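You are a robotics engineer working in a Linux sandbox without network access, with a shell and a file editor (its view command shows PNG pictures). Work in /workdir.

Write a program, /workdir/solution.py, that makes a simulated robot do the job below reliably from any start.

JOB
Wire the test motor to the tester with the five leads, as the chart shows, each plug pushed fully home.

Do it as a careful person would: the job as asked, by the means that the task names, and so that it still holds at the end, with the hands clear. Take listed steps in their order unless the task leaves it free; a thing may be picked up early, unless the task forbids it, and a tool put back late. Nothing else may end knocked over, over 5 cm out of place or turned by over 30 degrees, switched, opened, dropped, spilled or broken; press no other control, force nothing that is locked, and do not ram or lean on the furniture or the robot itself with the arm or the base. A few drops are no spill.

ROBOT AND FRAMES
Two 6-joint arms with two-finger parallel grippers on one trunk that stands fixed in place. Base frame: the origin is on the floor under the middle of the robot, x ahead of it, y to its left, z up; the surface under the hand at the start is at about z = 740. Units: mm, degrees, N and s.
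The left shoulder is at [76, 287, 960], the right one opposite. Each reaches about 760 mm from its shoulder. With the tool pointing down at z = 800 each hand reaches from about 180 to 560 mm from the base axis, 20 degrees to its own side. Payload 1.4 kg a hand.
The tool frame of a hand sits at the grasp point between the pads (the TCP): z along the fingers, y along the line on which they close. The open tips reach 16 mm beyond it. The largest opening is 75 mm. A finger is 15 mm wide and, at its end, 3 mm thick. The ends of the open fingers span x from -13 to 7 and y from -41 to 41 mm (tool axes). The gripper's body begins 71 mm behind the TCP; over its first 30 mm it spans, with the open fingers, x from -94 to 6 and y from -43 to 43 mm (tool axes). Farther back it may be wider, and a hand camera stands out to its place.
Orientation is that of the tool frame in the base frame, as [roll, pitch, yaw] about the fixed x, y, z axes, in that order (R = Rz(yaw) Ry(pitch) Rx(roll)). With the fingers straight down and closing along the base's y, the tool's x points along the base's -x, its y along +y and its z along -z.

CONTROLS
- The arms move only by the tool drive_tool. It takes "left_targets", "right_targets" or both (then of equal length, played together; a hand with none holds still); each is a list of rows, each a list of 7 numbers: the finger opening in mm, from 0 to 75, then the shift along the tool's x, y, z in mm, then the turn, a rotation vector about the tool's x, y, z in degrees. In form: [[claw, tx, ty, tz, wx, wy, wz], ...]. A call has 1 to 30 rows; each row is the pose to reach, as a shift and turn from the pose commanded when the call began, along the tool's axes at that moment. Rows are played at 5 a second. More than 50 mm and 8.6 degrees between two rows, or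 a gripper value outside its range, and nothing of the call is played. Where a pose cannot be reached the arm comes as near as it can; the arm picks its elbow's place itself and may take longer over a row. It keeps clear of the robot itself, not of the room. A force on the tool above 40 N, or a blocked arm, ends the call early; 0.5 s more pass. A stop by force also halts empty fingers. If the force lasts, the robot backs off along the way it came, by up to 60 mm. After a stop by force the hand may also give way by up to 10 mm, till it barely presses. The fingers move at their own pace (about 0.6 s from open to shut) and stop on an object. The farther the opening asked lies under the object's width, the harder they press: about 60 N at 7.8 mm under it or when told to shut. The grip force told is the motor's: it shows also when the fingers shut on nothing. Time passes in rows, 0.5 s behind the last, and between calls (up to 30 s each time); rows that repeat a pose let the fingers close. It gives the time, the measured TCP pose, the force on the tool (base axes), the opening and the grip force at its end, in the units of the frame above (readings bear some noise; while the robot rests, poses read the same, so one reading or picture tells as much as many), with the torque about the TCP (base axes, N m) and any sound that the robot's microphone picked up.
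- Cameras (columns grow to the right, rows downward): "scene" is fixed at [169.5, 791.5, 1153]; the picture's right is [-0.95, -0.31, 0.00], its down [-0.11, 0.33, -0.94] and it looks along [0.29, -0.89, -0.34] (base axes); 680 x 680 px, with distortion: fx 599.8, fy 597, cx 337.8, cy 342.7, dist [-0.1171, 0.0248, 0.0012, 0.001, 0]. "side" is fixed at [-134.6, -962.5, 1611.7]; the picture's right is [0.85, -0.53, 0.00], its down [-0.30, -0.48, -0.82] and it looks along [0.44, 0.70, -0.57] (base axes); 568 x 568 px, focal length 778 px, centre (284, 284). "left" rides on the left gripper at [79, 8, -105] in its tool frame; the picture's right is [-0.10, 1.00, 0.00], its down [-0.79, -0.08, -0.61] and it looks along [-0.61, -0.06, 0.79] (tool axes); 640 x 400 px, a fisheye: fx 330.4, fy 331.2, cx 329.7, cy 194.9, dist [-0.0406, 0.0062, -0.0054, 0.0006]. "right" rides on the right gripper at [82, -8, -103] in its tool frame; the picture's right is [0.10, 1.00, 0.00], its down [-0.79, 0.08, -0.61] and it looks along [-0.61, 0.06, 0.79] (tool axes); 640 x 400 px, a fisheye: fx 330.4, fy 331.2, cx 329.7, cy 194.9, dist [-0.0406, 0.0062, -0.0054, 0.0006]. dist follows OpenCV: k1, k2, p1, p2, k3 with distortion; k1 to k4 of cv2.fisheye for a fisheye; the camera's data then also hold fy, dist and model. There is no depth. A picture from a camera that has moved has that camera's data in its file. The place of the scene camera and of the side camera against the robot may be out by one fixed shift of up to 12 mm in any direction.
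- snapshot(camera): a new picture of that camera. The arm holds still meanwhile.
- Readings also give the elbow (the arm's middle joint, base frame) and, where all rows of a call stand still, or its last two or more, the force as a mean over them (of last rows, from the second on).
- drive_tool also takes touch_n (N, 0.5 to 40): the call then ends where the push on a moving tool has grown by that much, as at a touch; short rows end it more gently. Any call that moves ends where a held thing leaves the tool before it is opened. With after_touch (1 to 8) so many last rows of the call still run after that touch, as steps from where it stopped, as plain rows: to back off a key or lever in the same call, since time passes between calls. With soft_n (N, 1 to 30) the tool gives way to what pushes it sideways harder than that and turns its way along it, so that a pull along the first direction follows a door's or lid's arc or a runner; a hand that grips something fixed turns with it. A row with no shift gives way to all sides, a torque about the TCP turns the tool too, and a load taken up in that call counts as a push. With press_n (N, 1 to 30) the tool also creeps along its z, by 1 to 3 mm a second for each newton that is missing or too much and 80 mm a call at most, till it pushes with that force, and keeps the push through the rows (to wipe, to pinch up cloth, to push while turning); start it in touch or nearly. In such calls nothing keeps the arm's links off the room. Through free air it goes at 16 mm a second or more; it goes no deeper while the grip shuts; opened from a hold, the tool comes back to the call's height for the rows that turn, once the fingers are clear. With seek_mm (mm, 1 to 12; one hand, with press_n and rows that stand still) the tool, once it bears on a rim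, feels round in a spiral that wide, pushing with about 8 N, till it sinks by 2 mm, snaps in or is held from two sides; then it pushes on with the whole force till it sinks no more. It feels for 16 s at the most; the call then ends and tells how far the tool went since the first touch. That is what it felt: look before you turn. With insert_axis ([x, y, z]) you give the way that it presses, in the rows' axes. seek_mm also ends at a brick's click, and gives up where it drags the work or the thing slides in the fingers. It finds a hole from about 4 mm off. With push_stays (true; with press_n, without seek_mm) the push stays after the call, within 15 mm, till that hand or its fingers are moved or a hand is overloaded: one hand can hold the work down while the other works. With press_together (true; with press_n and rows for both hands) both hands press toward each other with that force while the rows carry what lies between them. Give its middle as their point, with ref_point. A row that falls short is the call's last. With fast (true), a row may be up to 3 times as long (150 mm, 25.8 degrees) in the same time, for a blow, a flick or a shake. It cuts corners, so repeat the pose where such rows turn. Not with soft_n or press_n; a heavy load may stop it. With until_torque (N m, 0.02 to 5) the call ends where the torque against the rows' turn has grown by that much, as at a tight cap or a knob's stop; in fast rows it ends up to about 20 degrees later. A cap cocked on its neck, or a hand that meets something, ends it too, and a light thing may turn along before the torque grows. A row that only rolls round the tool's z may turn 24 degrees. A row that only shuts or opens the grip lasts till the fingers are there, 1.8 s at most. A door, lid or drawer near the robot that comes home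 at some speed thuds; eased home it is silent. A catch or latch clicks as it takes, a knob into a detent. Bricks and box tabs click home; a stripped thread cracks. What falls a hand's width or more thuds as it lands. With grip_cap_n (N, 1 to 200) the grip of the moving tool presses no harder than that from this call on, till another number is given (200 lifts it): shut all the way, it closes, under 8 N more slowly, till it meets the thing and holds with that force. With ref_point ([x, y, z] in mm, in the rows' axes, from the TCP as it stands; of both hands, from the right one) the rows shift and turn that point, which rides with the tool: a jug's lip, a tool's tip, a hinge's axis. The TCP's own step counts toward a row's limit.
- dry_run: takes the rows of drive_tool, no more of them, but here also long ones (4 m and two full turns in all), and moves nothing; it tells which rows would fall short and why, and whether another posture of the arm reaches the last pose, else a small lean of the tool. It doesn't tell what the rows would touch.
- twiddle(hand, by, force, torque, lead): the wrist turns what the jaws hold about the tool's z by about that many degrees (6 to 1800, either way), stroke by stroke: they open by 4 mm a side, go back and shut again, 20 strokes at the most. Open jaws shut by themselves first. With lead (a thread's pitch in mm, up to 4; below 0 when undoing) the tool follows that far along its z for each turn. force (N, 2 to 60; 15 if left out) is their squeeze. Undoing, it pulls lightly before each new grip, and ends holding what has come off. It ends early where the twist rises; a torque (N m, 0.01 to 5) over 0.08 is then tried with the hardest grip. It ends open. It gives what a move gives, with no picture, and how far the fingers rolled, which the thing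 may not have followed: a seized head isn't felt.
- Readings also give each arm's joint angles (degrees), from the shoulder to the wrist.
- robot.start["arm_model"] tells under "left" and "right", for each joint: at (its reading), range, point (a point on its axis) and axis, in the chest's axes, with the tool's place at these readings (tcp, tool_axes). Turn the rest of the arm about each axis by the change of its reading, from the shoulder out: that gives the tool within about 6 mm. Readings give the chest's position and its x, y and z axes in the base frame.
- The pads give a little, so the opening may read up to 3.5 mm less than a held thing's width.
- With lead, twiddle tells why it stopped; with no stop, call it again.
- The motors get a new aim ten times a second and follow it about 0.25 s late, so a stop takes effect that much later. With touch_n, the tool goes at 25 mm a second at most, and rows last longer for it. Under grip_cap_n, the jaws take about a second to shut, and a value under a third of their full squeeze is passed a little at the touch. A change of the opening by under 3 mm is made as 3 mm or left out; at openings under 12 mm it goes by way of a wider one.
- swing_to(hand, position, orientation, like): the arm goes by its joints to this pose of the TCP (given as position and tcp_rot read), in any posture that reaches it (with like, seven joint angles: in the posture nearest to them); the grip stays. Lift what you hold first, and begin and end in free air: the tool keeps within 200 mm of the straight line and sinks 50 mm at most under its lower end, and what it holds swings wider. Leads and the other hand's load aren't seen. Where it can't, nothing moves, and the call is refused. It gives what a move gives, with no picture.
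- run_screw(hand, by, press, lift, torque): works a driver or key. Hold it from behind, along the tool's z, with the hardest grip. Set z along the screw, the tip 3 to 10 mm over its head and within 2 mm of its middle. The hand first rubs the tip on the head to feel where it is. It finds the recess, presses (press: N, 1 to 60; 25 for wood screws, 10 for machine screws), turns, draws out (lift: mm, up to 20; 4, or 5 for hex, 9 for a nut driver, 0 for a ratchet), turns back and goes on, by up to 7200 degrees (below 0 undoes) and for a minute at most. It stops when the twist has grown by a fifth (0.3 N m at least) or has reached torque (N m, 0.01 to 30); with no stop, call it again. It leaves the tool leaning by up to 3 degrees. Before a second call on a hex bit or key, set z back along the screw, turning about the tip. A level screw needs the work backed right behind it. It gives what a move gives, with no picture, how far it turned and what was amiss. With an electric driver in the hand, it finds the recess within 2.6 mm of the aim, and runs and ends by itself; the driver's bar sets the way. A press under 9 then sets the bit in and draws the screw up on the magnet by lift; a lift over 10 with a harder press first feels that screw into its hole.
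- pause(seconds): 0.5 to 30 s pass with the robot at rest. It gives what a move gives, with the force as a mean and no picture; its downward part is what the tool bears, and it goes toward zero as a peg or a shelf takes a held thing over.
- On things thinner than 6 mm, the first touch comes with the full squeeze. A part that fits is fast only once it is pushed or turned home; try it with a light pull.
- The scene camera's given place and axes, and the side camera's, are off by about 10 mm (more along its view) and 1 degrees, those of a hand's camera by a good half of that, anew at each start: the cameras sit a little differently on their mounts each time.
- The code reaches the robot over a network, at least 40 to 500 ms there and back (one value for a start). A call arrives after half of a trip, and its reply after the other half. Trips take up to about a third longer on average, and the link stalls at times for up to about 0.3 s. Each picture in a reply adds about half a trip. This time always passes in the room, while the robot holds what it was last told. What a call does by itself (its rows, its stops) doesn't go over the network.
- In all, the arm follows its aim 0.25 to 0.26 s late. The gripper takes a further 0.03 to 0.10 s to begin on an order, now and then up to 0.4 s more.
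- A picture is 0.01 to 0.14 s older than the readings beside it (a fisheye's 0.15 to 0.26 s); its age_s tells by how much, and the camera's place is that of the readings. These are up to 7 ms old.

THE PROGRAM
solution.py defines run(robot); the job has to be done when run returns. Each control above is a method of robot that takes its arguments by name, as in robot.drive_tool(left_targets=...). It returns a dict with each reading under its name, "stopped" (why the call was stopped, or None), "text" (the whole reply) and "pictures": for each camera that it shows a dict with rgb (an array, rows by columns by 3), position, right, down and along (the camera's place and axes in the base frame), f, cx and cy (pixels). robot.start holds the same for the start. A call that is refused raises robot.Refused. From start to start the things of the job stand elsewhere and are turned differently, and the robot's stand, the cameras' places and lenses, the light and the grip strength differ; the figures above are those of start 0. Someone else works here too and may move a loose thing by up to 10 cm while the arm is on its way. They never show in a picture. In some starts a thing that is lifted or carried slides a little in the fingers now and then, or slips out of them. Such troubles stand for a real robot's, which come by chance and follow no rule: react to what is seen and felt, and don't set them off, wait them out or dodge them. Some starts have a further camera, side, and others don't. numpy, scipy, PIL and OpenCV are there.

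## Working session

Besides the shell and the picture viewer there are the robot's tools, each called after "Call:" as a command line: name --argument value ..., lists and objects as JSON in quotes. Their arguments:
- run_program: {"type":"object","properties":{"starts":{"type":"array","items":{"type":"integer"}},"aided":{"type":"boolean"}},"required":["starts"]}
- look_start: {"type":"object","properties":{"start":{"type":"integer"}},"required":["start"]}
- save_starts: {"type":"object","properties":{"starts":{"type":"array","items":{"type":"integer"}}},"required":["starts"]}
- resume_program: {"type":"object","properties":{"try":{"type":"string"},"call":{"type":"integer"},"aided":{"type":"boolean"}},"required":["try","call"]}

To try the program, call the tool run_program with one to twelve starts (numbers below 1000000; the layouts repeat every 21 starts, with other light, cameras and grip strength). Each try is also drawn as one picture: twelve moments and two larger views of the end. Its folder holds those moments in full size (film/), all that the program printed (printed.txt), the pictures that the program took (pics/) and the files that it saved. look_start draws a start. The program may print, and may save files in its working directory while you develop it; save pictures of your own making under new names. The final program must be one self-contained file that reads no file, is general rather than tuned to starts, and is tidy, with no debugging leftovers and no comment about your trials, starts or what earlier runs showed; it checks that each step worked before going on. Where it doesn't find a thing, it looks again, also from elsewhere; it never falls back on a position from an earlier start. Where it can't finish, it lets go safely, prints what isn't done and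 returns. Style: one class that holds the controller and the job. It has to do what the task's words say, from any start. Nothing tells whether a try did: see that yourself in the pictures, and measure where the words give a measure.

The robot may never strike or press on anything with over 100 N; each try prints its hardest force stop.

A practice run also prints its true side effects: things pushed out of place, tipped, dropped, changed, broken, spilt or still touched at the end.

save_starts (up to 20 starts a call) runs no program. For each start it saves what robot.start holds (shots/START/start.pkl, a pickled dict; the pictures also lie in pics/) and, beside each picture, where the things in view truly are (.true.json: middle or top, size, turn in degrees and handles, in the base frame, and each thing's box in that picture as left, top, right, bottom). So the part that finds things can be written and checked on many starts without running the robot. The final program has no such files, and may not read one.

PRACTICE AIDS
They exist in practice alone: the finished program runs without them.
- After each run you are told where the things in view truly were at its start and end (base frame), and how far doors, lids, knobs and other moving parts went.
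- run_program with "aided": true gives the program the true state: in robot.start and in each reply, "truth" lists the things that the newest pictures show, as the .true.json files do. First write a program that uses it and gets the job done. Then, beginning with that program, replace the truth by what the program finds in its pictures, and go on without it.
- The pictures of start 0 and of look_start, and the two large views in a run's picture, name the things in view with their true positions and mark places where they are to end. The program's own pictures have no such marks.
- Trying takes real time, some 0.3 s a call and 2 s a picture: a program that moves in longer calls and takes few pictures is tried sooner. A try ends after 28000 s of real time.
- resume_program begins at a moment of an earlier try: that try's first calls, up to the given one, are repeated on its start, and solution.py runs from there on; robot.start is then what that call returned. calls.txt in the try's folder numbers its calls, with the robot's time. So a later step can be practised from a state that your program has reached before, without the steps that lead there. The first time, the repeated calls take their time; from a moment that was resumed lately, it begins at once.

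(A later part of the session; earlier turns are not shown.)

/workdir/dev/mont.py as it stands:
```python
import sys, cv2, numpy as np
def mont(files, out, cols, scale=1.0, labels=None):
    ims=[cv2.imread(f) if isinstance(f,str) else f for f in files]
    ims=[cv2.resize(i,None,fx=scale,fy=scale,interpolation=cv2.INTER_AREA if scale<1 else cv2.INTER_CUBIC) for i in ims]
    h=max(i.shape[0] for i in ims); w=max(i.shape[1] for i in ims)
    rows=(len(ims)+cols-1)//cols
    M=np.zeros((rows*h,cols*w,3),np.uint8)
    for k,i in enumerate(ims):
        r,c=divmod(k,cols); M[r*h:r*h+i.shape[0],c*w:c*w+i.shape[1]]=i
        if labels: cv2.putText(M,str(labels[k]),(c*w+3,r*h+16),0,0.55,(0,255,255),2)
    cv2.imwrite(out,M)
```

View /workdir/view/a_r.png

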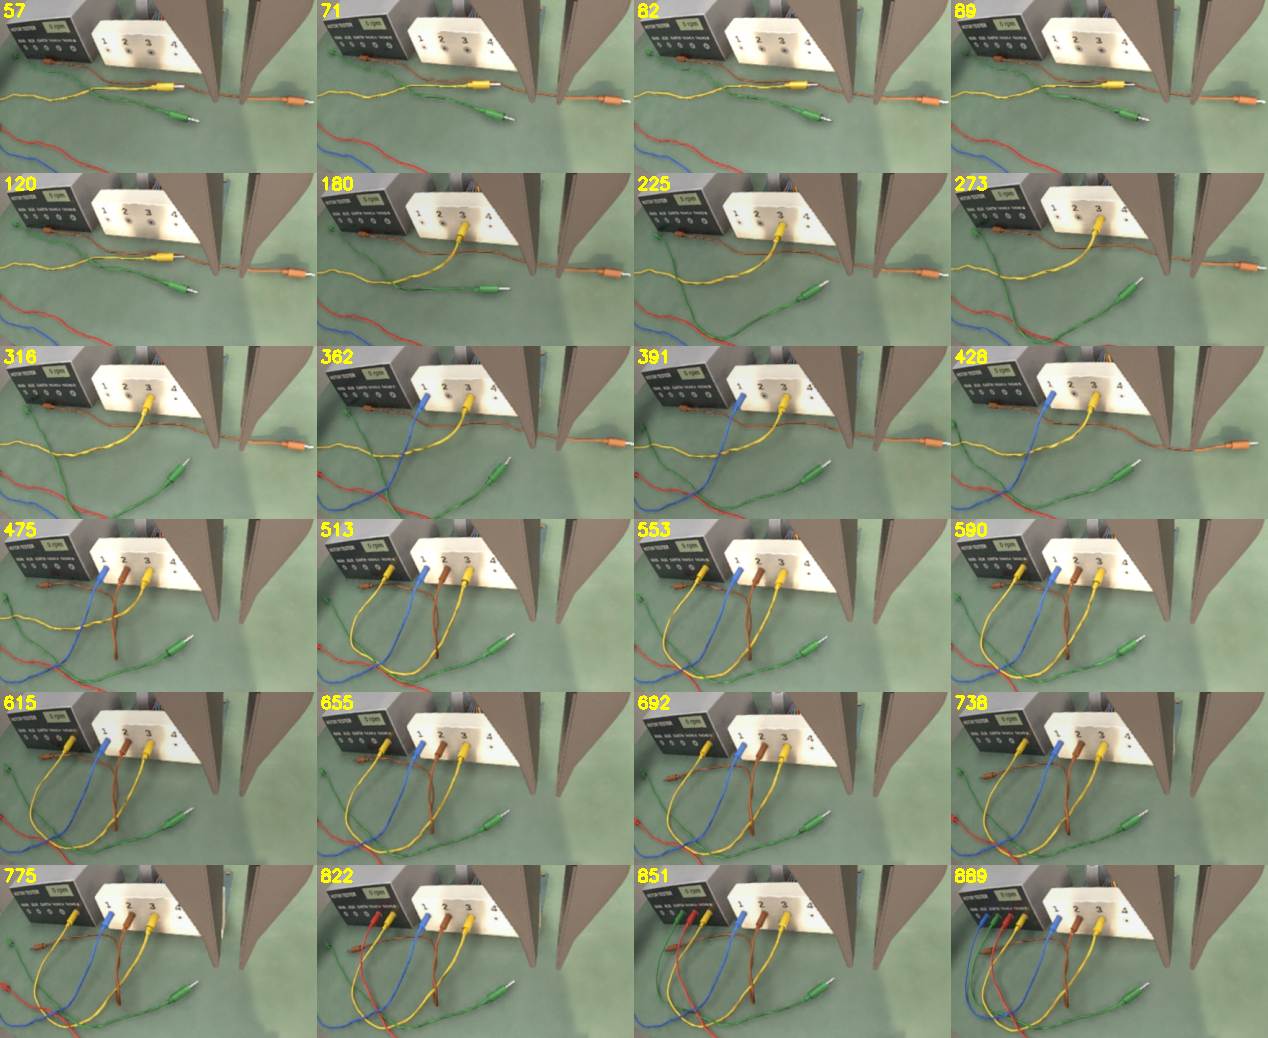

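```bash
cd /workdir/dev; python3 - <<'EOF'
from off import *
import os,json,glob
fs=sorted([f for f in glob.glob('/workdir/runs/054_start405/pics/*.png') if 'right' in f],key=lambda f:int(os.path.basename(f).split('_')[0]))
num=lambda f:int(os.path.basename(f).split('_')[0])
sel=[f for f in fs if 870<=num(f)<=1000]
print([num(f) for f in sel])
sel=sel[:24]
mont([(255*(cv2.imread(f)[::-1,::-1]/255.)**.8).astype(np.uint8) for f in sel],'/workdir/view/b.png',4,0.55,[str(num(f)) for f in sel])
EOF
```

```text
[889, 893, 906, 909, 911, 913, 915, 917, 930, 936, 950, 953, 955, 966, 972, 980, 992, 998]
```

View /workdir/view/b.png

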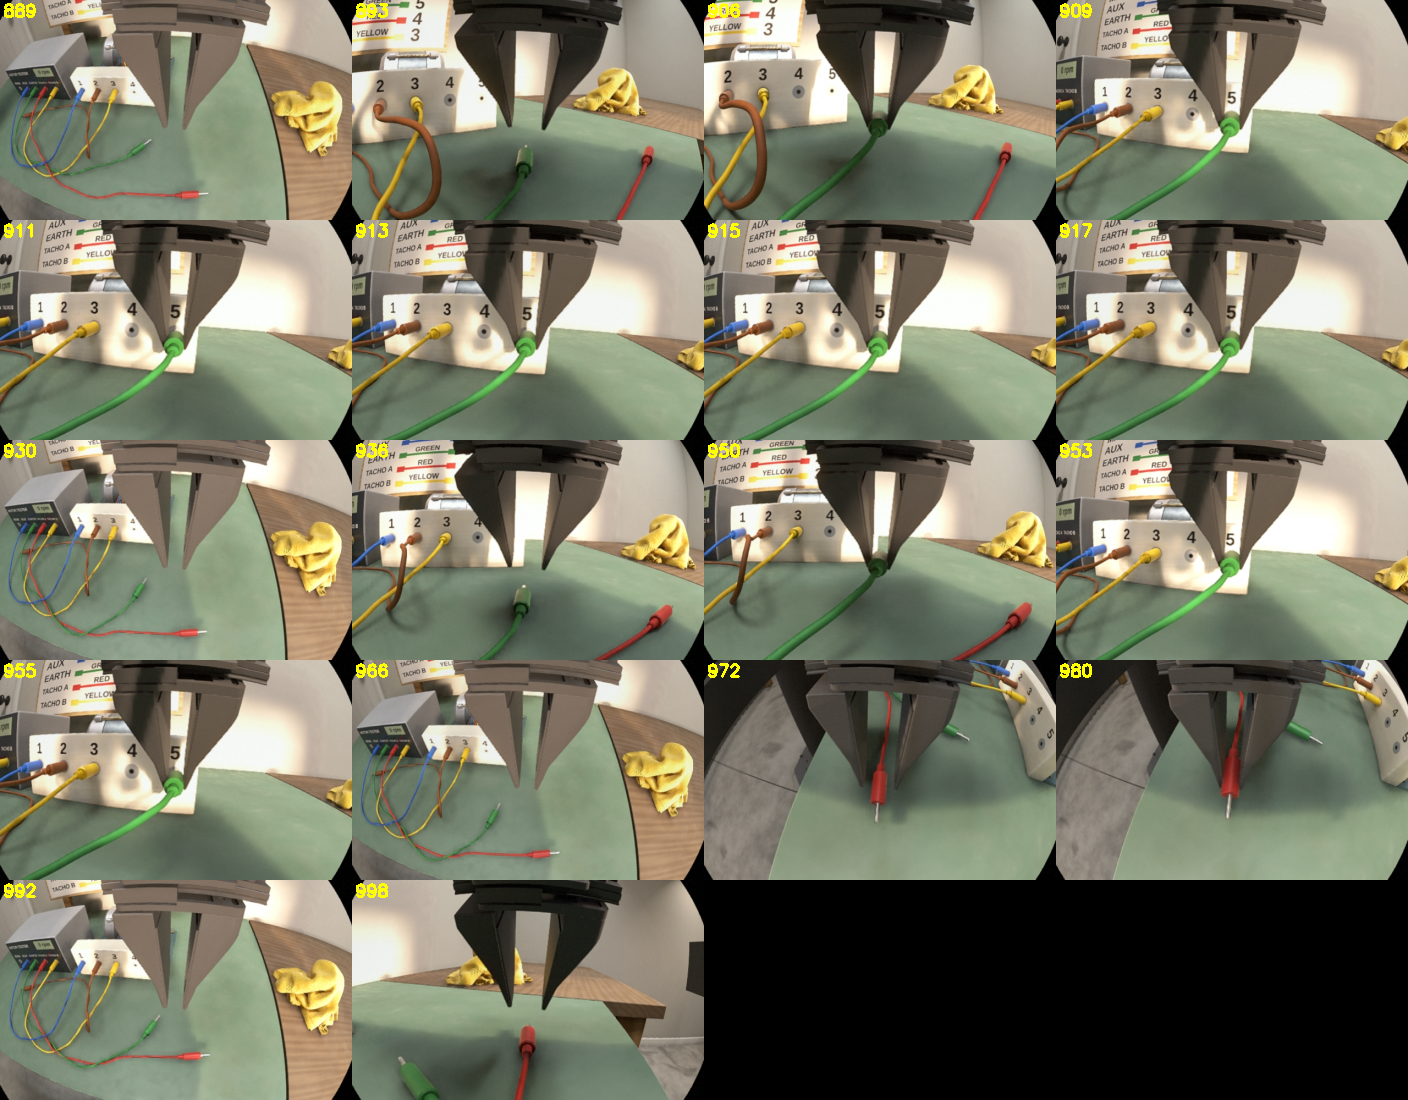

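```bash
cd /workdir; cat dev/off.py; cat dev/build.sh; ls dev; grep -n "def \|^class " solution.py
```

```text
import sys,importlib; sys.path.insert(0,'/workdir/dev')
from lib import *
from mont import mont
from types import SimpleNamespace
np.set_printoptions(precision=2,suppress=True,linewidth=170)
def mk(start,mod='core'):
    W=importlib.import_module(mod).Wiring
    return W(SimpleNamespace(start=start))
def spy(w):
    """record the outline of the last fit"""
    f=w.fit; w.drawn=[]
    def g(view,outline,sigma,reaches,*a,**k):
        x,found=f(view,outline,sigma,reaches,*a,**k)[:2]
        w.drawn.append((w.project(view,outline(x)[0](x)),found)); return x,found
    w.fit=g
def draw(view,items,z=4,box=None,size=(110,110)):
    if box is None:
        c=np.vstack([i[0] for i in items]); c=(c.min(0)+c.max(0))/2
    else: c=np.array(box,float)
    im=crop((255*(np.clip(view.rgb,0,255)/255)**.8).astype(np.uint8)[:,:,::-1].copy(),c[0],c[1],size[0],size[1],z)
    for px,fd in items:
        for q,f in zip(px,fd):
            u=(q-c+np.array(size)/2)*z
            cv2.circle(im,(int(u[0]*16),int(u[1]*16)),20,(255,255,255) if f else (255,0,255),-1,cv2.LINE_AA,4)
    return im[::-1,::-1].copy()
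def replay(run,mod='core'):
    """yields (w, call number, picture file, view) for each snapshot of a run"""
    import os
    d=sorted(glob.glob('/workdir/runs/%s*'%run))[-1]; s=int(d.split('start')[-1].split('_')[0])
    log=pickle.load(open(d+'/log.pkl','rb'))
    start=load(s); w=mk(start,mod)
    fs=sorted([f[:-4] for f in glob.glob(d+'/pics/*.png') if int(os.path.basename(f).split('_')[0])>0],key=lambda f:int(os.path.basename(f).split('_')[0]))
    return w,start,log,fs
def views(run,mod='core'):
    """w, list of (call, view, picture, file) with offsets zero"""
    w,start,log,fs=replay(run,mod)
    for h in w.HANDS:
        v=w.view(h,start['pictures'][h]); w.balance(v); w.calibrate_mount(v)
    out=[]; fs=list(fs)
    for e in log:
        n,name,k,r=e[:4]
        if name=='snapshot':
            f=fs.pop(0); p=pic(f)
            if k['camera'] in w.HANDS: v=w.view(k['camera'],p); v.state=w.state; v.truth=r.get('truth'); v.n=n; v.file=f; out.append(v)
        elif 'left_position' in r: w.state=r
    return w,out
def restore(run,tag=-1,mod='full'):
    d=sorted(glob.glob('/workdir/runs/%s*'%run))[-1]; ck=pickle.load(open(d+'/ck.pkl','rb'))
    n=tag if tag in ck else sorted(ck)[tag]
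    dd,extra=pickle.loads(ck[n]); W=importlib.import_module(mod).Wiring
    w=W.__new__(W); w.__dict__.update(dd); return w,extra
def u8(a): return np.clip(a,0,255).astype(np.uint8)[...,::-1].copy()
#!/bin/bash
cd /workdir/dev
cat core.py p_chart.py p_plan.py p_job.py dbg.py > full.py
cat full.py ${1:-exp.py} > ../solution.py
python3 -c "import full"
grep -ho '^    def [a-z_]*' core.py p_chart.py p_plan.py p_job.py | sort | uniq -d | sed 's/^/DUPLICATE /'
python3 - <<'P'
import re,full
s=open('full.py').read(); W=full.Wiring
attrs=set(re.findall(r'self\.(\w+)',s)); init=set(re.findall(r'self\.(\w+)',s[s.index('def __init__'):s.index('# ------')]))
print('UNKNOWN',[a for a in attrs if not hasattr(W,a) and a not in init],'CLASH',[a for a in init if hasattr(W,a) and a not in('reading','HANDS','STAND_EDGE')])
P
an1.py
an2.py
an3.py
an4.py
an5.py
an6.py
an7.py
ba0.pkl
ba0.py
ba13.pkl
ba2.pkl
base.py
brief.sh
build.sh
collect.py
core.bak
core.py
core_044.bak
dbg.py
e1.py
e2.py
e3.py
e4.py
e5.py
e_lim.py
e_push.py
e_res.py
e_tug.py
ed.py
exp.py
final.py
fing.py
fresh.py
full.py
grasps.py
layouts.pkl
lib.py
mkres.sh
mont.py
off.py
old_job.py
old_plan.py
outc.py
p_chart.bak
p_chart.py
p_job.bak
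p_job.py
p_job_044.bak
p_plan.bak
p_plan.py
panels.pkl
plot.py
pushes.py
regress.py
rerun.py
res.py
sheet.py
show.py
t10.py
t11.py
t12.py
t13.py
t14.py
t15.py
t16.py
t17.py
t18.py
t19.py
t2.py
t20.py
t21.py
t22.py
t23.py
t24.py
t25.py
t26.py
t27.py
t28.py
t29.py
t3.py
t30.py
t31.py
t32.py
t33.py
t34.py
t35.py
t36.py
t37.py
t38.py
t39.py
t4.py
t40.py
t41.py
t42.py
t43.py
t44.py
t45.py
t46.py
t47.py
t47b.py
t48.py
t49.py
t5.py
t50.py
t51.py
t52.py
t53.py
t54.py
t55.py
t56.py
t57.py
t58.py
t59.py
t6.py
t60.py
t61.py
t62.py
t63.py
t64.py
t65.py
t66.py
t67.py
t68.py
t69.py
t7.py
t70.py
t71.py
t72.py
t73.py
t74.py
t75.py
t76.py
t8.py
t9.py
t_plan.py
track.py
tries.sh
zoom.py
15:class Unfinished(Exception):
19:class Wiring:
60:    def __init__(self, robot):
83:    def turn(degrees):
87:    def turned(R):
91:    def unit(v):
94:    def frame(self, yaw, pitch=0.0, roll=0.0):
98:    def tool(self, yaw, tilt, roll=0.0):
102:    def shifted(self, pose, twist):
105:    def twist(self, start, end):
109:    def compose(outer, inner):
113:    def inverse(pose):
117:    def heading(pose):
121:    def slope(pose):
126:    def joints(self, hand):
129:    def chain(self, hand, q):
143:    def solve(self, hand, pose):
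162:    def reading(self, hand):
166:    def pose(self, hand):
171:    def unread(self, hand, jacobian):
177:    def look(self, hand):
180:    def view(self, hand, picture):
190:    def mended(self, view):
199:    def camera(self, view):
204:    def bend(view, angle):
207:    def project(self, view, points):
214:    def rays(self, view, pixels):
221:    def on_level(self, view, pixels, z):
226:    def sample(image, pixels, outside=0.0):
231:    def balance(self, view):
234:        def gains(colours):
246:    def mask(self, rgb, colour):
252:    def edges(self, image, pixels, normals, reach):
266:    def fit(self, view, outline, sigma, reaches):
294:    def calibrate_mount(self, view):
320:    def silhouette(self, eye):
340:    def tint(self, view, colour):
344:    def fit_plug(self, view, colour, plug, sigma, reaches=(3, 2, 2)):
350:        def posed(x):
353:        def outline(x):
361:    def search_plug(self, view, colour, plug, along, across, up, pitches=(0,), yaws=(0,)):
380:    def cable_lead(self, view, colour, plug):
393:    def likeness(self, view, mask, R, p):
401:        def share(spots, push=0):
412:    def lying_plugs(self, view, colour):
444:    def rows(self, hand, path):
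449:    def drive(self, hand, path, **options):
464:    def line(self, start, end, step=45.0):
469:    def moved(self, hand, turns):
474:    def turns(self, hand, pose):
484:    def turns_to(self, hand, pose):
488:    def glide(self, hand, end, step, **options):
492:    def ease(self, hand, pose, step=8.0, **options):
497:    def travel(self, hand, goal, held=None):
526:    def joint_path(self, hand, corners, step):
534:    def grip(self, hand, opening):
538:    def realign(self, hand):
548:    def socket(self, panel, index):
552:    def ring_template(self, panel, per_mm, glare=False):
560:    def face(self, pose, width, height, per_mm):
565:    def find_panel(self, view, panel):
588:    def showing(self, view, solids):
595:    def past_hand(self, view, plug=None):
608:    def clear_view(self, view, plug=None):
613:    def mark(self, key):
618:    def correlation(image, weight, template, enough):
621:        def summed(values, kernel):
632:    def find_marks(self, view, panel, reach, plug=None):
662:    def sight(self, view, panels, reach, least):
669:    def calibrate_arms(self, views):
672:        def misses(x):
688:    def mark_misses(self, view):
693:    def softened(miss):
696:    def locate(self, view, panel, reach, plug=None):
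703:        def misses(x):
713:    def copy_labels(self, view, panel):
726:    def lettering(self, ink):
741:    def resemblance(word, label):
746:    def chart_words(self, views):
774:    def chart_matches(self, views):
783:    def paired(match):
791:    def hull(self, gap):
806:    def front(self):
809:    def middle(self):
813:    def panel_boxes(self):
816:    def obstacles(self):
824:    def distance(points, boxes):
829:    def clearance(self, poses, gap, held=None):
839:    def levelled(self, plug):
843:    def grasp(self, swivel, tilt, roll=0, slide=0, along=0):
851:    def grasp_pose(self, plug, grasp):
861:    def hover(self, pose, gap):
866:    def crowding(self, colour, pose, gap):
875:    def grasps(self, colour, plug, direct):
895:    def bad_luck(self, pose):
900:    def raised(self, pose, height):
903:    def margin(self, hand, *poses):
912:    def ready(self):
917:    def at_socket(self, key, held, offset):
923:    def socket_margin(self, hand, key):
926:    def grasp_margin(self, hand, plug, grasp):
930:    def direct_plan(self, colour, plug, key):
944:    def in_front(self, plug, key, length=165, width=42):
949:    def ranked_spots(self, job, spots):
961:    def can_lay(self, hand, spot, grasp):
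965:    def spot_aside(self, job, plan):
972:    def free_spots(self, job):
992:    def shift_plan(self, job):
1005:    def within_reach(self, hand, pose):
1011:    def visit(self, hand, pose, gap):
1018:    def viewpoint(self, hand, offset, yaw, tilt):
1023:    def find_panels(self):
1040:    def sight_across(self, view, panel):
1050:    def measure_panels(self, aside):
1071:    def survey(self):
1085:    def study_chart(self):
1101:    def vacant(self, colour):
1104:    def seated(self, colour):
1107:    def loose_plugs(self, view, colour):
1122:    def facing(self, view, colour, plug):
1126:    def lead_points(self, view, colour):
1141:    def scan(self, first, thorough=False):
1167:    def park(self, hand):
1173:    def hover_over(self, hand, pose, gap):
1181:    def spot_plug(self, hand, job):
1202:    def covers(self, view, colour, pose, *box):
1210:    def approach(self, hand, pose):
1222:    def touch_down(self, hand, pose):
1230:    def take(self, hand, plug, grasp, overlaid):
1260:    def draw_back(self, hand, held, pose):
1273:    def close_on_plug(self, hand, grasp):
1280:    def straightened(self, held):
1285:    def follow_plug(self, view, task, refine=False):
1301:    def snagged(self, view, colour):
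1313:    def holding(self, hand, endwise=False):
1317:    def lay_down(self, hand, held, spot, grasp):
1326:    def trace(self, colour, plug):
1340:    def anchor(self, key):
1344:    def cable_holds(self, colour, points, loose):
1359:    def tug_plan(self, colour, plug):
1380:    def tug(self, colour, plug=None):
1409:    def new_task(self, hand, colour, key, held):
1416:    def tool_pose(self, task):
1419:    def tip(self, task):
1424:    def sight_panel(self, task, reach):
1433:    def sight_plug(self, task, reach):
1441:    def aim_turns(self, task, offset):
1445:    def run_up(self, task, offset):
1454:    def press(self, task, side, stages, step, hold=1):
1467:    def relax(self, hand):
1472:    def line_up(self, task, offset):
1488:    def correct_hold(self, task, depth):
1493:    def find_hole(self, task):
1513:    def push_home(self, task, forces):
1519:    def seat_gap(self, view, colour, home):
1536:    def seated_plug(self, task):
1556:    def secure(self, task):
1581:    def pull_out(self, task):
1597:    def insert(self, task):
1610:    def withdraw(self, task):
1616:    def other(self, hand):
1619:    def destination(self, colour, plug, plugs):
1626:    def inside(self, plug):
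1630:    def urgency(self, job):
1640:    def jobs(self, plugs):
1655:    def plan(self, job):
1665:    def work_on(self, job):
1695:    def carry(self, job, plan):
1728:    def inspect(self):
1741:    def wire(self, hand="left"):
1759:    def leave(self, hand):
1767:    def perform(self):
1780:def run(robot):
```

```bash
cd /workdir; sed -n 19,82p solution.py; sed -n 175,200p solution.py; sed -n 546,712p solution.py
```

```text
class Wiring:
    HANDS = ("left", "right")
    PANELS = ("tester", "motor")
    JOINTS = [0, 1, 3, 4, 5, 6]
    STIFFNESS = np.radians([80, 80, 80, 10, 10, 10]) * 1000  # N mm per degree
    FRICTION = np.array([0.3, 0.8, 0.6, 0.5, 0.55, 0.5])  # degrees that each joint trails its command
    SAG = np.array([0, 0.15, 0, 0, 0, 0])  # degrees that the shoulder sags per 57 mm of the hand's leverage
    UP = np.array([0.0, 0.0, 1.0])
    TABLE = 740.0
    SOCKET_Z = TABLE + 45.0
    STAND_EDGE = 178.0
    BRINK = 228.0  # plugs this far before the sockets lie close to the bench's edge
    PITCH, RING, HOLE, LABEL_RISE = 45.0, 7.0, 2.1, 22.0
    LABEL_WIDTH = {"tester": 22, "motor": 11}
    RADIUS, HALF, PIN = 6.5, 15.0, 16.0
    LEAD = 480.0  # the cable that is surely there between a loose plug and a seated one
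    LYING_Z = TABLE + RADIUS
    FINGERTIP, WRIST = np.array([6.5, 0.0, 16.0]), np.array([-44.0, 0.0, -167.0])
    TILT, HOVER = 41.0, 30.0
    BEHIND = -8.7  # where along a plug the fingers take it for plugging in
    HANGING = 14.0  # the gap of a plug that hangs in its socket by the tip
    TOUCH = 1.8  # how far above a grasp pose the hand reads when the bench bears it
    # The bulk behind each row of sockets, as boxes from the middle socket.
    BOXES = {"tester": [((0, -125, -45), (200, 125, 75))],
             "motor": [((0, -115, -45), (200, 115, 40)), ((35, -90, -45), (200, 110, 95))]}
    SHUT = 4.0  # an opening that grips a plug fully but cannot clamp a lead
    LIKELY, SURE = 1.9, 2.1  # the qualities from which a sighting is likely, or surely, a plug
    # Viewpoints for the chart: offset from a panel, heading and tilt of the hand.
    CHART_VIEWS = [((-100, 0, 200), -15, 62), ((-140, 40, 170), -20, 66), ((-80, -20, 230), -10, 55)]
    # Viewpoints over the bench: offset from a panel, tilt of the hand, finger gap.
    OVERVIEWS = [((-190, 140, 175), 0, 12), ((-110, 90, 165), 5, 12), ((-175, 90, 105), -28, 75),
                 ((-150, 270, 165), 0, 75), ((-120, -20, 150), 12, 75), ((-165, 220, 120), -24, 12)]
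    # Where the pin feels for the hole, sideways and upwards from where it is seen.
    PROBES = [(0, 0), (0, -1.5), (0, 1.5), (1.7, 0), (-1.7, 0), (0, -4), (0, 3.5)]
    BENCH_RGB = np.array([112.0, 132.5, 105.0])
    # Per colour: hue range, least saturation, and the RGB mix that brings out its outline.
    COLOURS = {"brown": (13, 31, 0.38, (1, -1, 0)), "red": (-12, 11, 0.48, (1, -1, 0)),
               "yellow": (35, 70, 0.40, (0.5, 0.5, -1)), "green": (104, 138, 0.34, (-0.5, 1, -0.5)),
               "blue": (200, 240, 0.38, (-0.5, -0.5, 1))}
    FRINGES = {"brown": ["red"], "yellow": ["red", "brown"]}  # leads whose edges blend with the bench to a colour

    def __init__(self, robot):
        self.robot = robot
        self.state = robot.start
        self.model = robot.start["arm_model"]
        self.aim = {h: self.reading(h) for h in self.HANDS}
        self.opening = {h: 75.0 for h in self.HANDS}
        self.offsets = {h: np.zeros(6) for h in self.HANDS}
        self.mount, self.gain, self.panels, self.labels, self.filled = {}, {}, {}, {}, {}
        self.wording, self.biases, self.stand_edge, self.snapped = defaultdict(list), {}, self.STAND_EDGE, False
        self.chart, self.clutter, self.sightings, self.phantoms, self.missed = {}, {}, {}, [], []
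        self.failures, self.setbacks, self.misjudged, self.snags = Counter(), Counter(), Counter(), Counter()
        self.shifted_ends, self.shifted_last, self.deferred, self.redone = Counter(), set(), set(), Counter()
        self.stuck, self.rounds = Counter(), 1
        for h in self.HANDS:
            picture = robot.start["pictures"][h]
            R, p = self.reading(h)
            axes = Rotation.from_matrix(np.array([picture[k] for k in ("right", "down", "along")]).T)
            self.mount[h] = R.T @ axes.as_matrix(), R.T @ (picture["position"] - p)
            self.gain[h] = np.ones(3)

    # ------------------------------------------------------------------ geometry

    @staticmethod
    # ------------------------------------------------------------------ pictures

    def look(self, hand):
        return self.view(hand, self.robot.snapshot(camera=hand)["pictures"][hand])

    def view(self, hand, picture):
        rgb = cv2.GaussianBlur(picture["rgb"].astype(np.float32), (0, 0), 0.7) * self.gain[hand]
        view = SimpleNamespace(hand=hand, rgb=rgb.astype(np.float32), tool=self.pose(hand),
                               reading=self.reading(hand), jacobian=self.chain(hand, self.joints(hand))[1],
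                               gap=self.state[hand + "_finger_gap"], dist=picture["dist"], marks={},
                               focal=np.array([picture["f"], picture["fy"]]),
                               centre=np.array([picture["cx"], picture["cy"]]))
        view.grey = np.log(view.rgb.mean(axis=2) + 12)
        return view

    def mended(self, view):
        """The view with the yellow painted back where sunlight has burnt a plug out to white."""
        rgb = view.rgb
        glare = cv2.morphologyEx(np.uint8(rgb[..., :2].min(axis=2) > 218), cv2.MORPH_OPEN, np.ones((5, 5)))
        _, blobs, stats, _ = cv2.connectedComponentsWithStats(glare)
        area, fringe = stats[:, cv2.CC_STAT_AREA], cv2.dilate(self.mask(rgb, "yellow"), np.ones((9, 9)))
        rgb[((np.bincount(blobs.ravel(), fringe.ravel()) > 0.2 * area) & (area < 3500))[blobs], 2] = 100
        return view

    def camera(self, view):
        (R, p), (Rc, pc) = view.tool, self.mount[view.hand]
    # ------------------------------------------------------------------ sockets

    def socket(self, panel, index):
        R, p = self.panels[panel]
        return p + R[:, 1] * self.PITCH * (2 - index)

    def ring_template(self, panel, per_mm, glare=False):
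        """The shades of a socket; on the motor's pale panel, glare leaves nothing of it but the hole."""
        half = int(round(10 * per_mm))
        radius = np.hypot(*np.mgrid[-half:half + 1, -half:half + 1]) / per_mm
        hole, ring, ground = (0.2, 1.0, 0.0) if panel == "tester" else (0.0, 1.0 if glare else 0.55, 1.0)
        return np.interp(radius, (self.HOLE - 0.7, self.HOLE + 0.7, self.RING - 0.7, self.RING + 0.7),
                         (hole, ring, ring, ground)).astype(np.float32)

    def face(self, pose, width, height, per_mm):
        """Grid of points on an upright face, as someone in front of it sees them."""
        down, right = np.mgrid[-height * per_mm:height * per_mm + 1, -width * per_mm:width * per_mm + 1] / per_mm
        return pose[1] - right[..., None] * pose[0][:, 1] - down[..., None] * pose[0][:, 2]

    def find_panel(self, view, panel):
        """Search a picture for the panel's row of five rings; its rough pose, or None."""
        eye = self.camera(view)[1]
        grid = self.face((np.eye(3), eye + [330, 0, -160]), 420, 130, 1)
        flat = self.sample(view.grey, self.project(view, grid))
        rings = [self.ring_template(panel, scale, glare) for scale in (0.75, 0.9, 1.1, 1.35) for glare in (False, True)]
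        score = np.max([cv2.matchTemplate(cv2.copyMakeBorder(flat, *[len(ring) // 2] * 4, cv2.BORDER_REPLICATE), ring,
                                          cv2.TM_CCOEFF_NORMED) for ring in rings], axis=0)
        contrast = cv2.dilate(flat, np.ones((17, 17))) - cv2.erode(flat, np.ones((17, 17)))
        peaks = np.argwhere((score == cv2.dilate(score, np.ones((15, 15)))) & (score > 0.5) & (contrast > 0.25))
        peaks = peaks[np.argsort(-score[tuple(peaks.T)])[:60]]
        best = 0.0, None
        for a in peaks:
            for b in peaks:
                rise, length = b - a
                if 110 < length < 290 and abs(rise) < 0.15 * length:
                    gaps = np.linalg.norm((np.linspace(a, b, 5)[:, None] - peaks) * [2, 1], axis=2)
                    total = score[tuple(peaks[gaps.argmin(axis=1)].T)].sum()
                    if gaps.min(axis=1).max() < 0.035 * length and total > best[0]:
                        middle = grid[tuple(peaks[gaps[2].argmin()])]
                        best = total, eye + (middle - eye) * 4 * self.PITCH / np.hypot(rise, length)
        return None if best[0] < 3.2 else (np.eye(3), best[1])

    def showing(self, view, solids):
        """Where a picture shows convex solids, each given by its corners."""
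        shown = np.zeros(view.grey.shape, np.uint8)
        for solid in solids:
            cv2.fillConvexPoly(shown, cv2.convexHull(self.project(view, solid).round().astype(np.int32)), 1)
        return shown.astype(np.float32)

    def past_hand(self, view, plug=None):
        """Where a picture is not hidden by the fingers or a held plug."""
        R, p = view.tool
        tip = [(6.5, 0, 16), (6.5, 3, 16), (-4.5, 0, 16), (-4.5, 3, 16), (6.5, 8, -13), (6.5, 0, -13), (-30, 0, -13)]
        root = [(6.5, 8, -13), (6.5, 0, -13), (-30, 0, -13), (-66, 0, -46), (6.5, 0, -60), (6.5, 28, -60)]
        solids = [p + ((np.array(part) + [0, view.gap / 2, 0]) * [1, side, 1]) @ R.T
                  for part in (tip, root) for side in (1, -1)]
        if plug:
            circle = np.array([[0, np.cos(a), np.sin(a)] for a in np.radians(range(0, 360, 20))])
            for back, front, radius in ((-self.HALF, self.HALF, self.RADIUS), (0, self.HALF + self.PIN, 2)):
                solids.append(plug[1] + np.vstack([circle * radius + [s, 0, 0] for s in (back, front)]) @ plug[0].T)
        return 1 - self.showing(view, solids)

    def clear_view(self, view, plug=None):
        """Where a picture can show the panels: no finger, lead or plug in front."""
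        plain = np.ptp(view.rgb, axis=2) < 0.4 * view.rgb.max(axis=2) + 14
        return cv2.erode(self.past_hand(view, plug) * plain, np.ones((3, 3)))

    def mark(self, key):
        """Middle of a socket's ring, (panel, index), or of the label over it, (panel, index, "label")."""
        return self.socket(*key[:2]) + self.UP * self.LABEL_RISE * (len(key) > 2)

    @staticmethod
    def correlation(image, weight, template, enough):
        """How well a template matches the visible part of an image at each place; less where too little shows."""

        def summed(values, kernel):
            return cv2.matchTemplate(values, kernel, cv2.TM_CCORR).astype(float)

        image, ones = image - image.mean(), np.ones_like(template)
        count = summed(weight, ones) + 1e-3
        mean_i, mean_t = summed(weight * image, ones) / count, summed(weight, template) / count
        var_i = np.maximum(summed(weight * image ** 2, ones) / count - mean_i ** 2, 0) + 0.05 ** 2
        var_t = np.maximum(summed(weight, template ** 2) / count - mean_t ** 2, 0) + 0.05 ** 2
        match = (summed(weight * image, template) / count - mean_i * mean_t) / np.sqrt(var_i * var_t)
        return (match * np.minimum(count / (enough * template.size), 1)).astype(np.float32)

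    def find_marks(self, view, panel, reach, plug=None):
        """Pixels of a panel's free rings and its labels, searched within reach of where they are expected."""
        clear, white, scores, grids = self.clear_view(view, plug), np.percentile(view.grey, 99.7), {}, {}
        templates = {(panel, index): self.ring_template(panel, 2) for index in range(5)
                     if (panel, index) not in self.filled}
        templates.update({key: label for key, label in self.labels.items() if key[0] == panel})
        for key, template in templates.items():
            rows, columns = np.array(template.shape) // 2
            pixels = self.project(view, self.face((self.panels[panel][0], self.mark(key)),
                                                  reach + columns // 2, reach + rows // 2, 2))
            flat, weight = self.sample(view.grey, pixels), self.sample(clear, pixels)
            scores[key] = self.correlation(flat, weight, template, 0.7 if key in self.labels else 0.25)
            if key not in self.labels and np.mean(flat > white - 0.06) > 0.2:
                burnt = self.ring_template(panel, 2, glare=True)
                scores[key] = np.maximum(scores[key], self.correlation(flat, weight, burnt, 0.25))
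            grids[key] = pixels[rows:-rows, columns:-columns].astype(np.float32)
        size = 2 * int(reach / 2 + 2) + 1
        together = sum(np.maximum(cv2.dilate(s, np.ones((size, size))) - 0.4, 0) ** 2 for s in scores.values())
        middle = np.array(np.unravel_index(np.argmax(cv2.GaussianBlur(together, (0, 0), 2)), together.shape))
        near = np.abs(np.moveaxis(np.indices(together.shape), 0, 2) - middle).max(axis=2) <= size // 2 + 1
        near[[0, -1]] = near[:, [0, -1]] = False
        marks = {}
        for key, score in scores.items():
            r, c = np.unravel_index(np.argmax(np.where(near, score, -1)), score.shape)
            if score[r, c] > 0.68 and score[r, c] >= score[r - 1:r + 2, c - 1:c + 2].max():
                fine = [0.5 * (a - b) / (a + b - 2 * score[r, c] - 1e-9)
                        for a, b in (score[r, [c - 1, c + 1]], score[[r - 1, r + 1], c])]
                marks[key] = self.sample(grids[key], np.array([[[c + fine[0], r + fine[1]]]]))[0, 0]
        return marks

    def sight(self, view, panels, reach, least):
        """Note with a picture the rings that it shows of some panels, for the calibration."""
        for panel in panels:
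            rings = self.find_marks(view, panel, reach)
            view.marks = {key: pixel for key, pixel in view.marks.items() if key[0] != panel}
            view.marks.update(rings if len(rings) >= least else {})

    def calibrate_arms(self, views):
        """Find the joints' offsets and the panels' places that explain all sightings of the rings."""

        def misses(x):
            self.offsets = dict(zip(self.HANDS, x[:12].reshape(2, 6)))
            for name, (px, py, yaw) in zip(self.PANELS, x[12:18].reshape(2, 3)):
                self.panels[name] = self.frame(yaw), np.array([px, py, self.SOCKET_Z])
            result = [x[:12] / np.tile([0.7, 0.7, 0.7, 2, 2, 2], 2), (x - start)[12:18] / 50, x[[14, 17]] / 8,
                      x[18:] / 0.2]
            for view, play in zip(views, x[18:].reshape(-1, 6)):
                view.tool = self.shifted(view.reading, view.jacobian @ (self.unread(view.hand, view.jacobian) + play))
                result.append(self.softened(self.mark_misses(view) / 0.4))
            return np.concatenate(result)

        places = [(*self.panels[name][1][:2], self.heading(self.panels[name])) for name in self.PANELS]
        start = np.r_[self.offsets["left"], self.offsets["right"], np.ravel(places), np.zeros(6 * len(views))]
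        misses(least_squares(misses, start, max_nfev=25).x)
        self.stand_edge = self.STAND_EDGE + np.mean([view.tool[1][0] - view.reading[1][0] for view in views])

    def mark_misses(self, view):
        points = np.reshape([self.mark(key) for key in view.marks], (-1, 3))
        return self.project(view, points).ravel() - np.ravel(list(view.marks.values()))

    @staticmethod
    def softened(miss):
        return miss / (1 + (miss / 3) ** 2) ** 0.25

    def locate(self, view, panel, reach, plug=None):
        """Correct a view's tool pose by the panel's marks that it shows; tells whether there were enough of them.

        A level row of marks says little about the pitch, so that stays close to what the arm reads."""
        start, sigma = self.pose(view.hand), np.array([8, 8, 8, 1, 0.25, 1.2])
        view.marks = self.find_marks(view, panel, reach, plug and self.compose(view.tool, plug))

        def misses(x):
            view.tool = self.shifted(start, x * sigma)
            return np.r_[x, self.softened(self.mark_misses(view) / 0.3)]

        if len(view.marks) >= 3:
            misses(least_squares(misses, np.zeros(6)).x)
        return len(view.marks) >= 3

    # ------------------------------------------------------------------ labels and chart
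```

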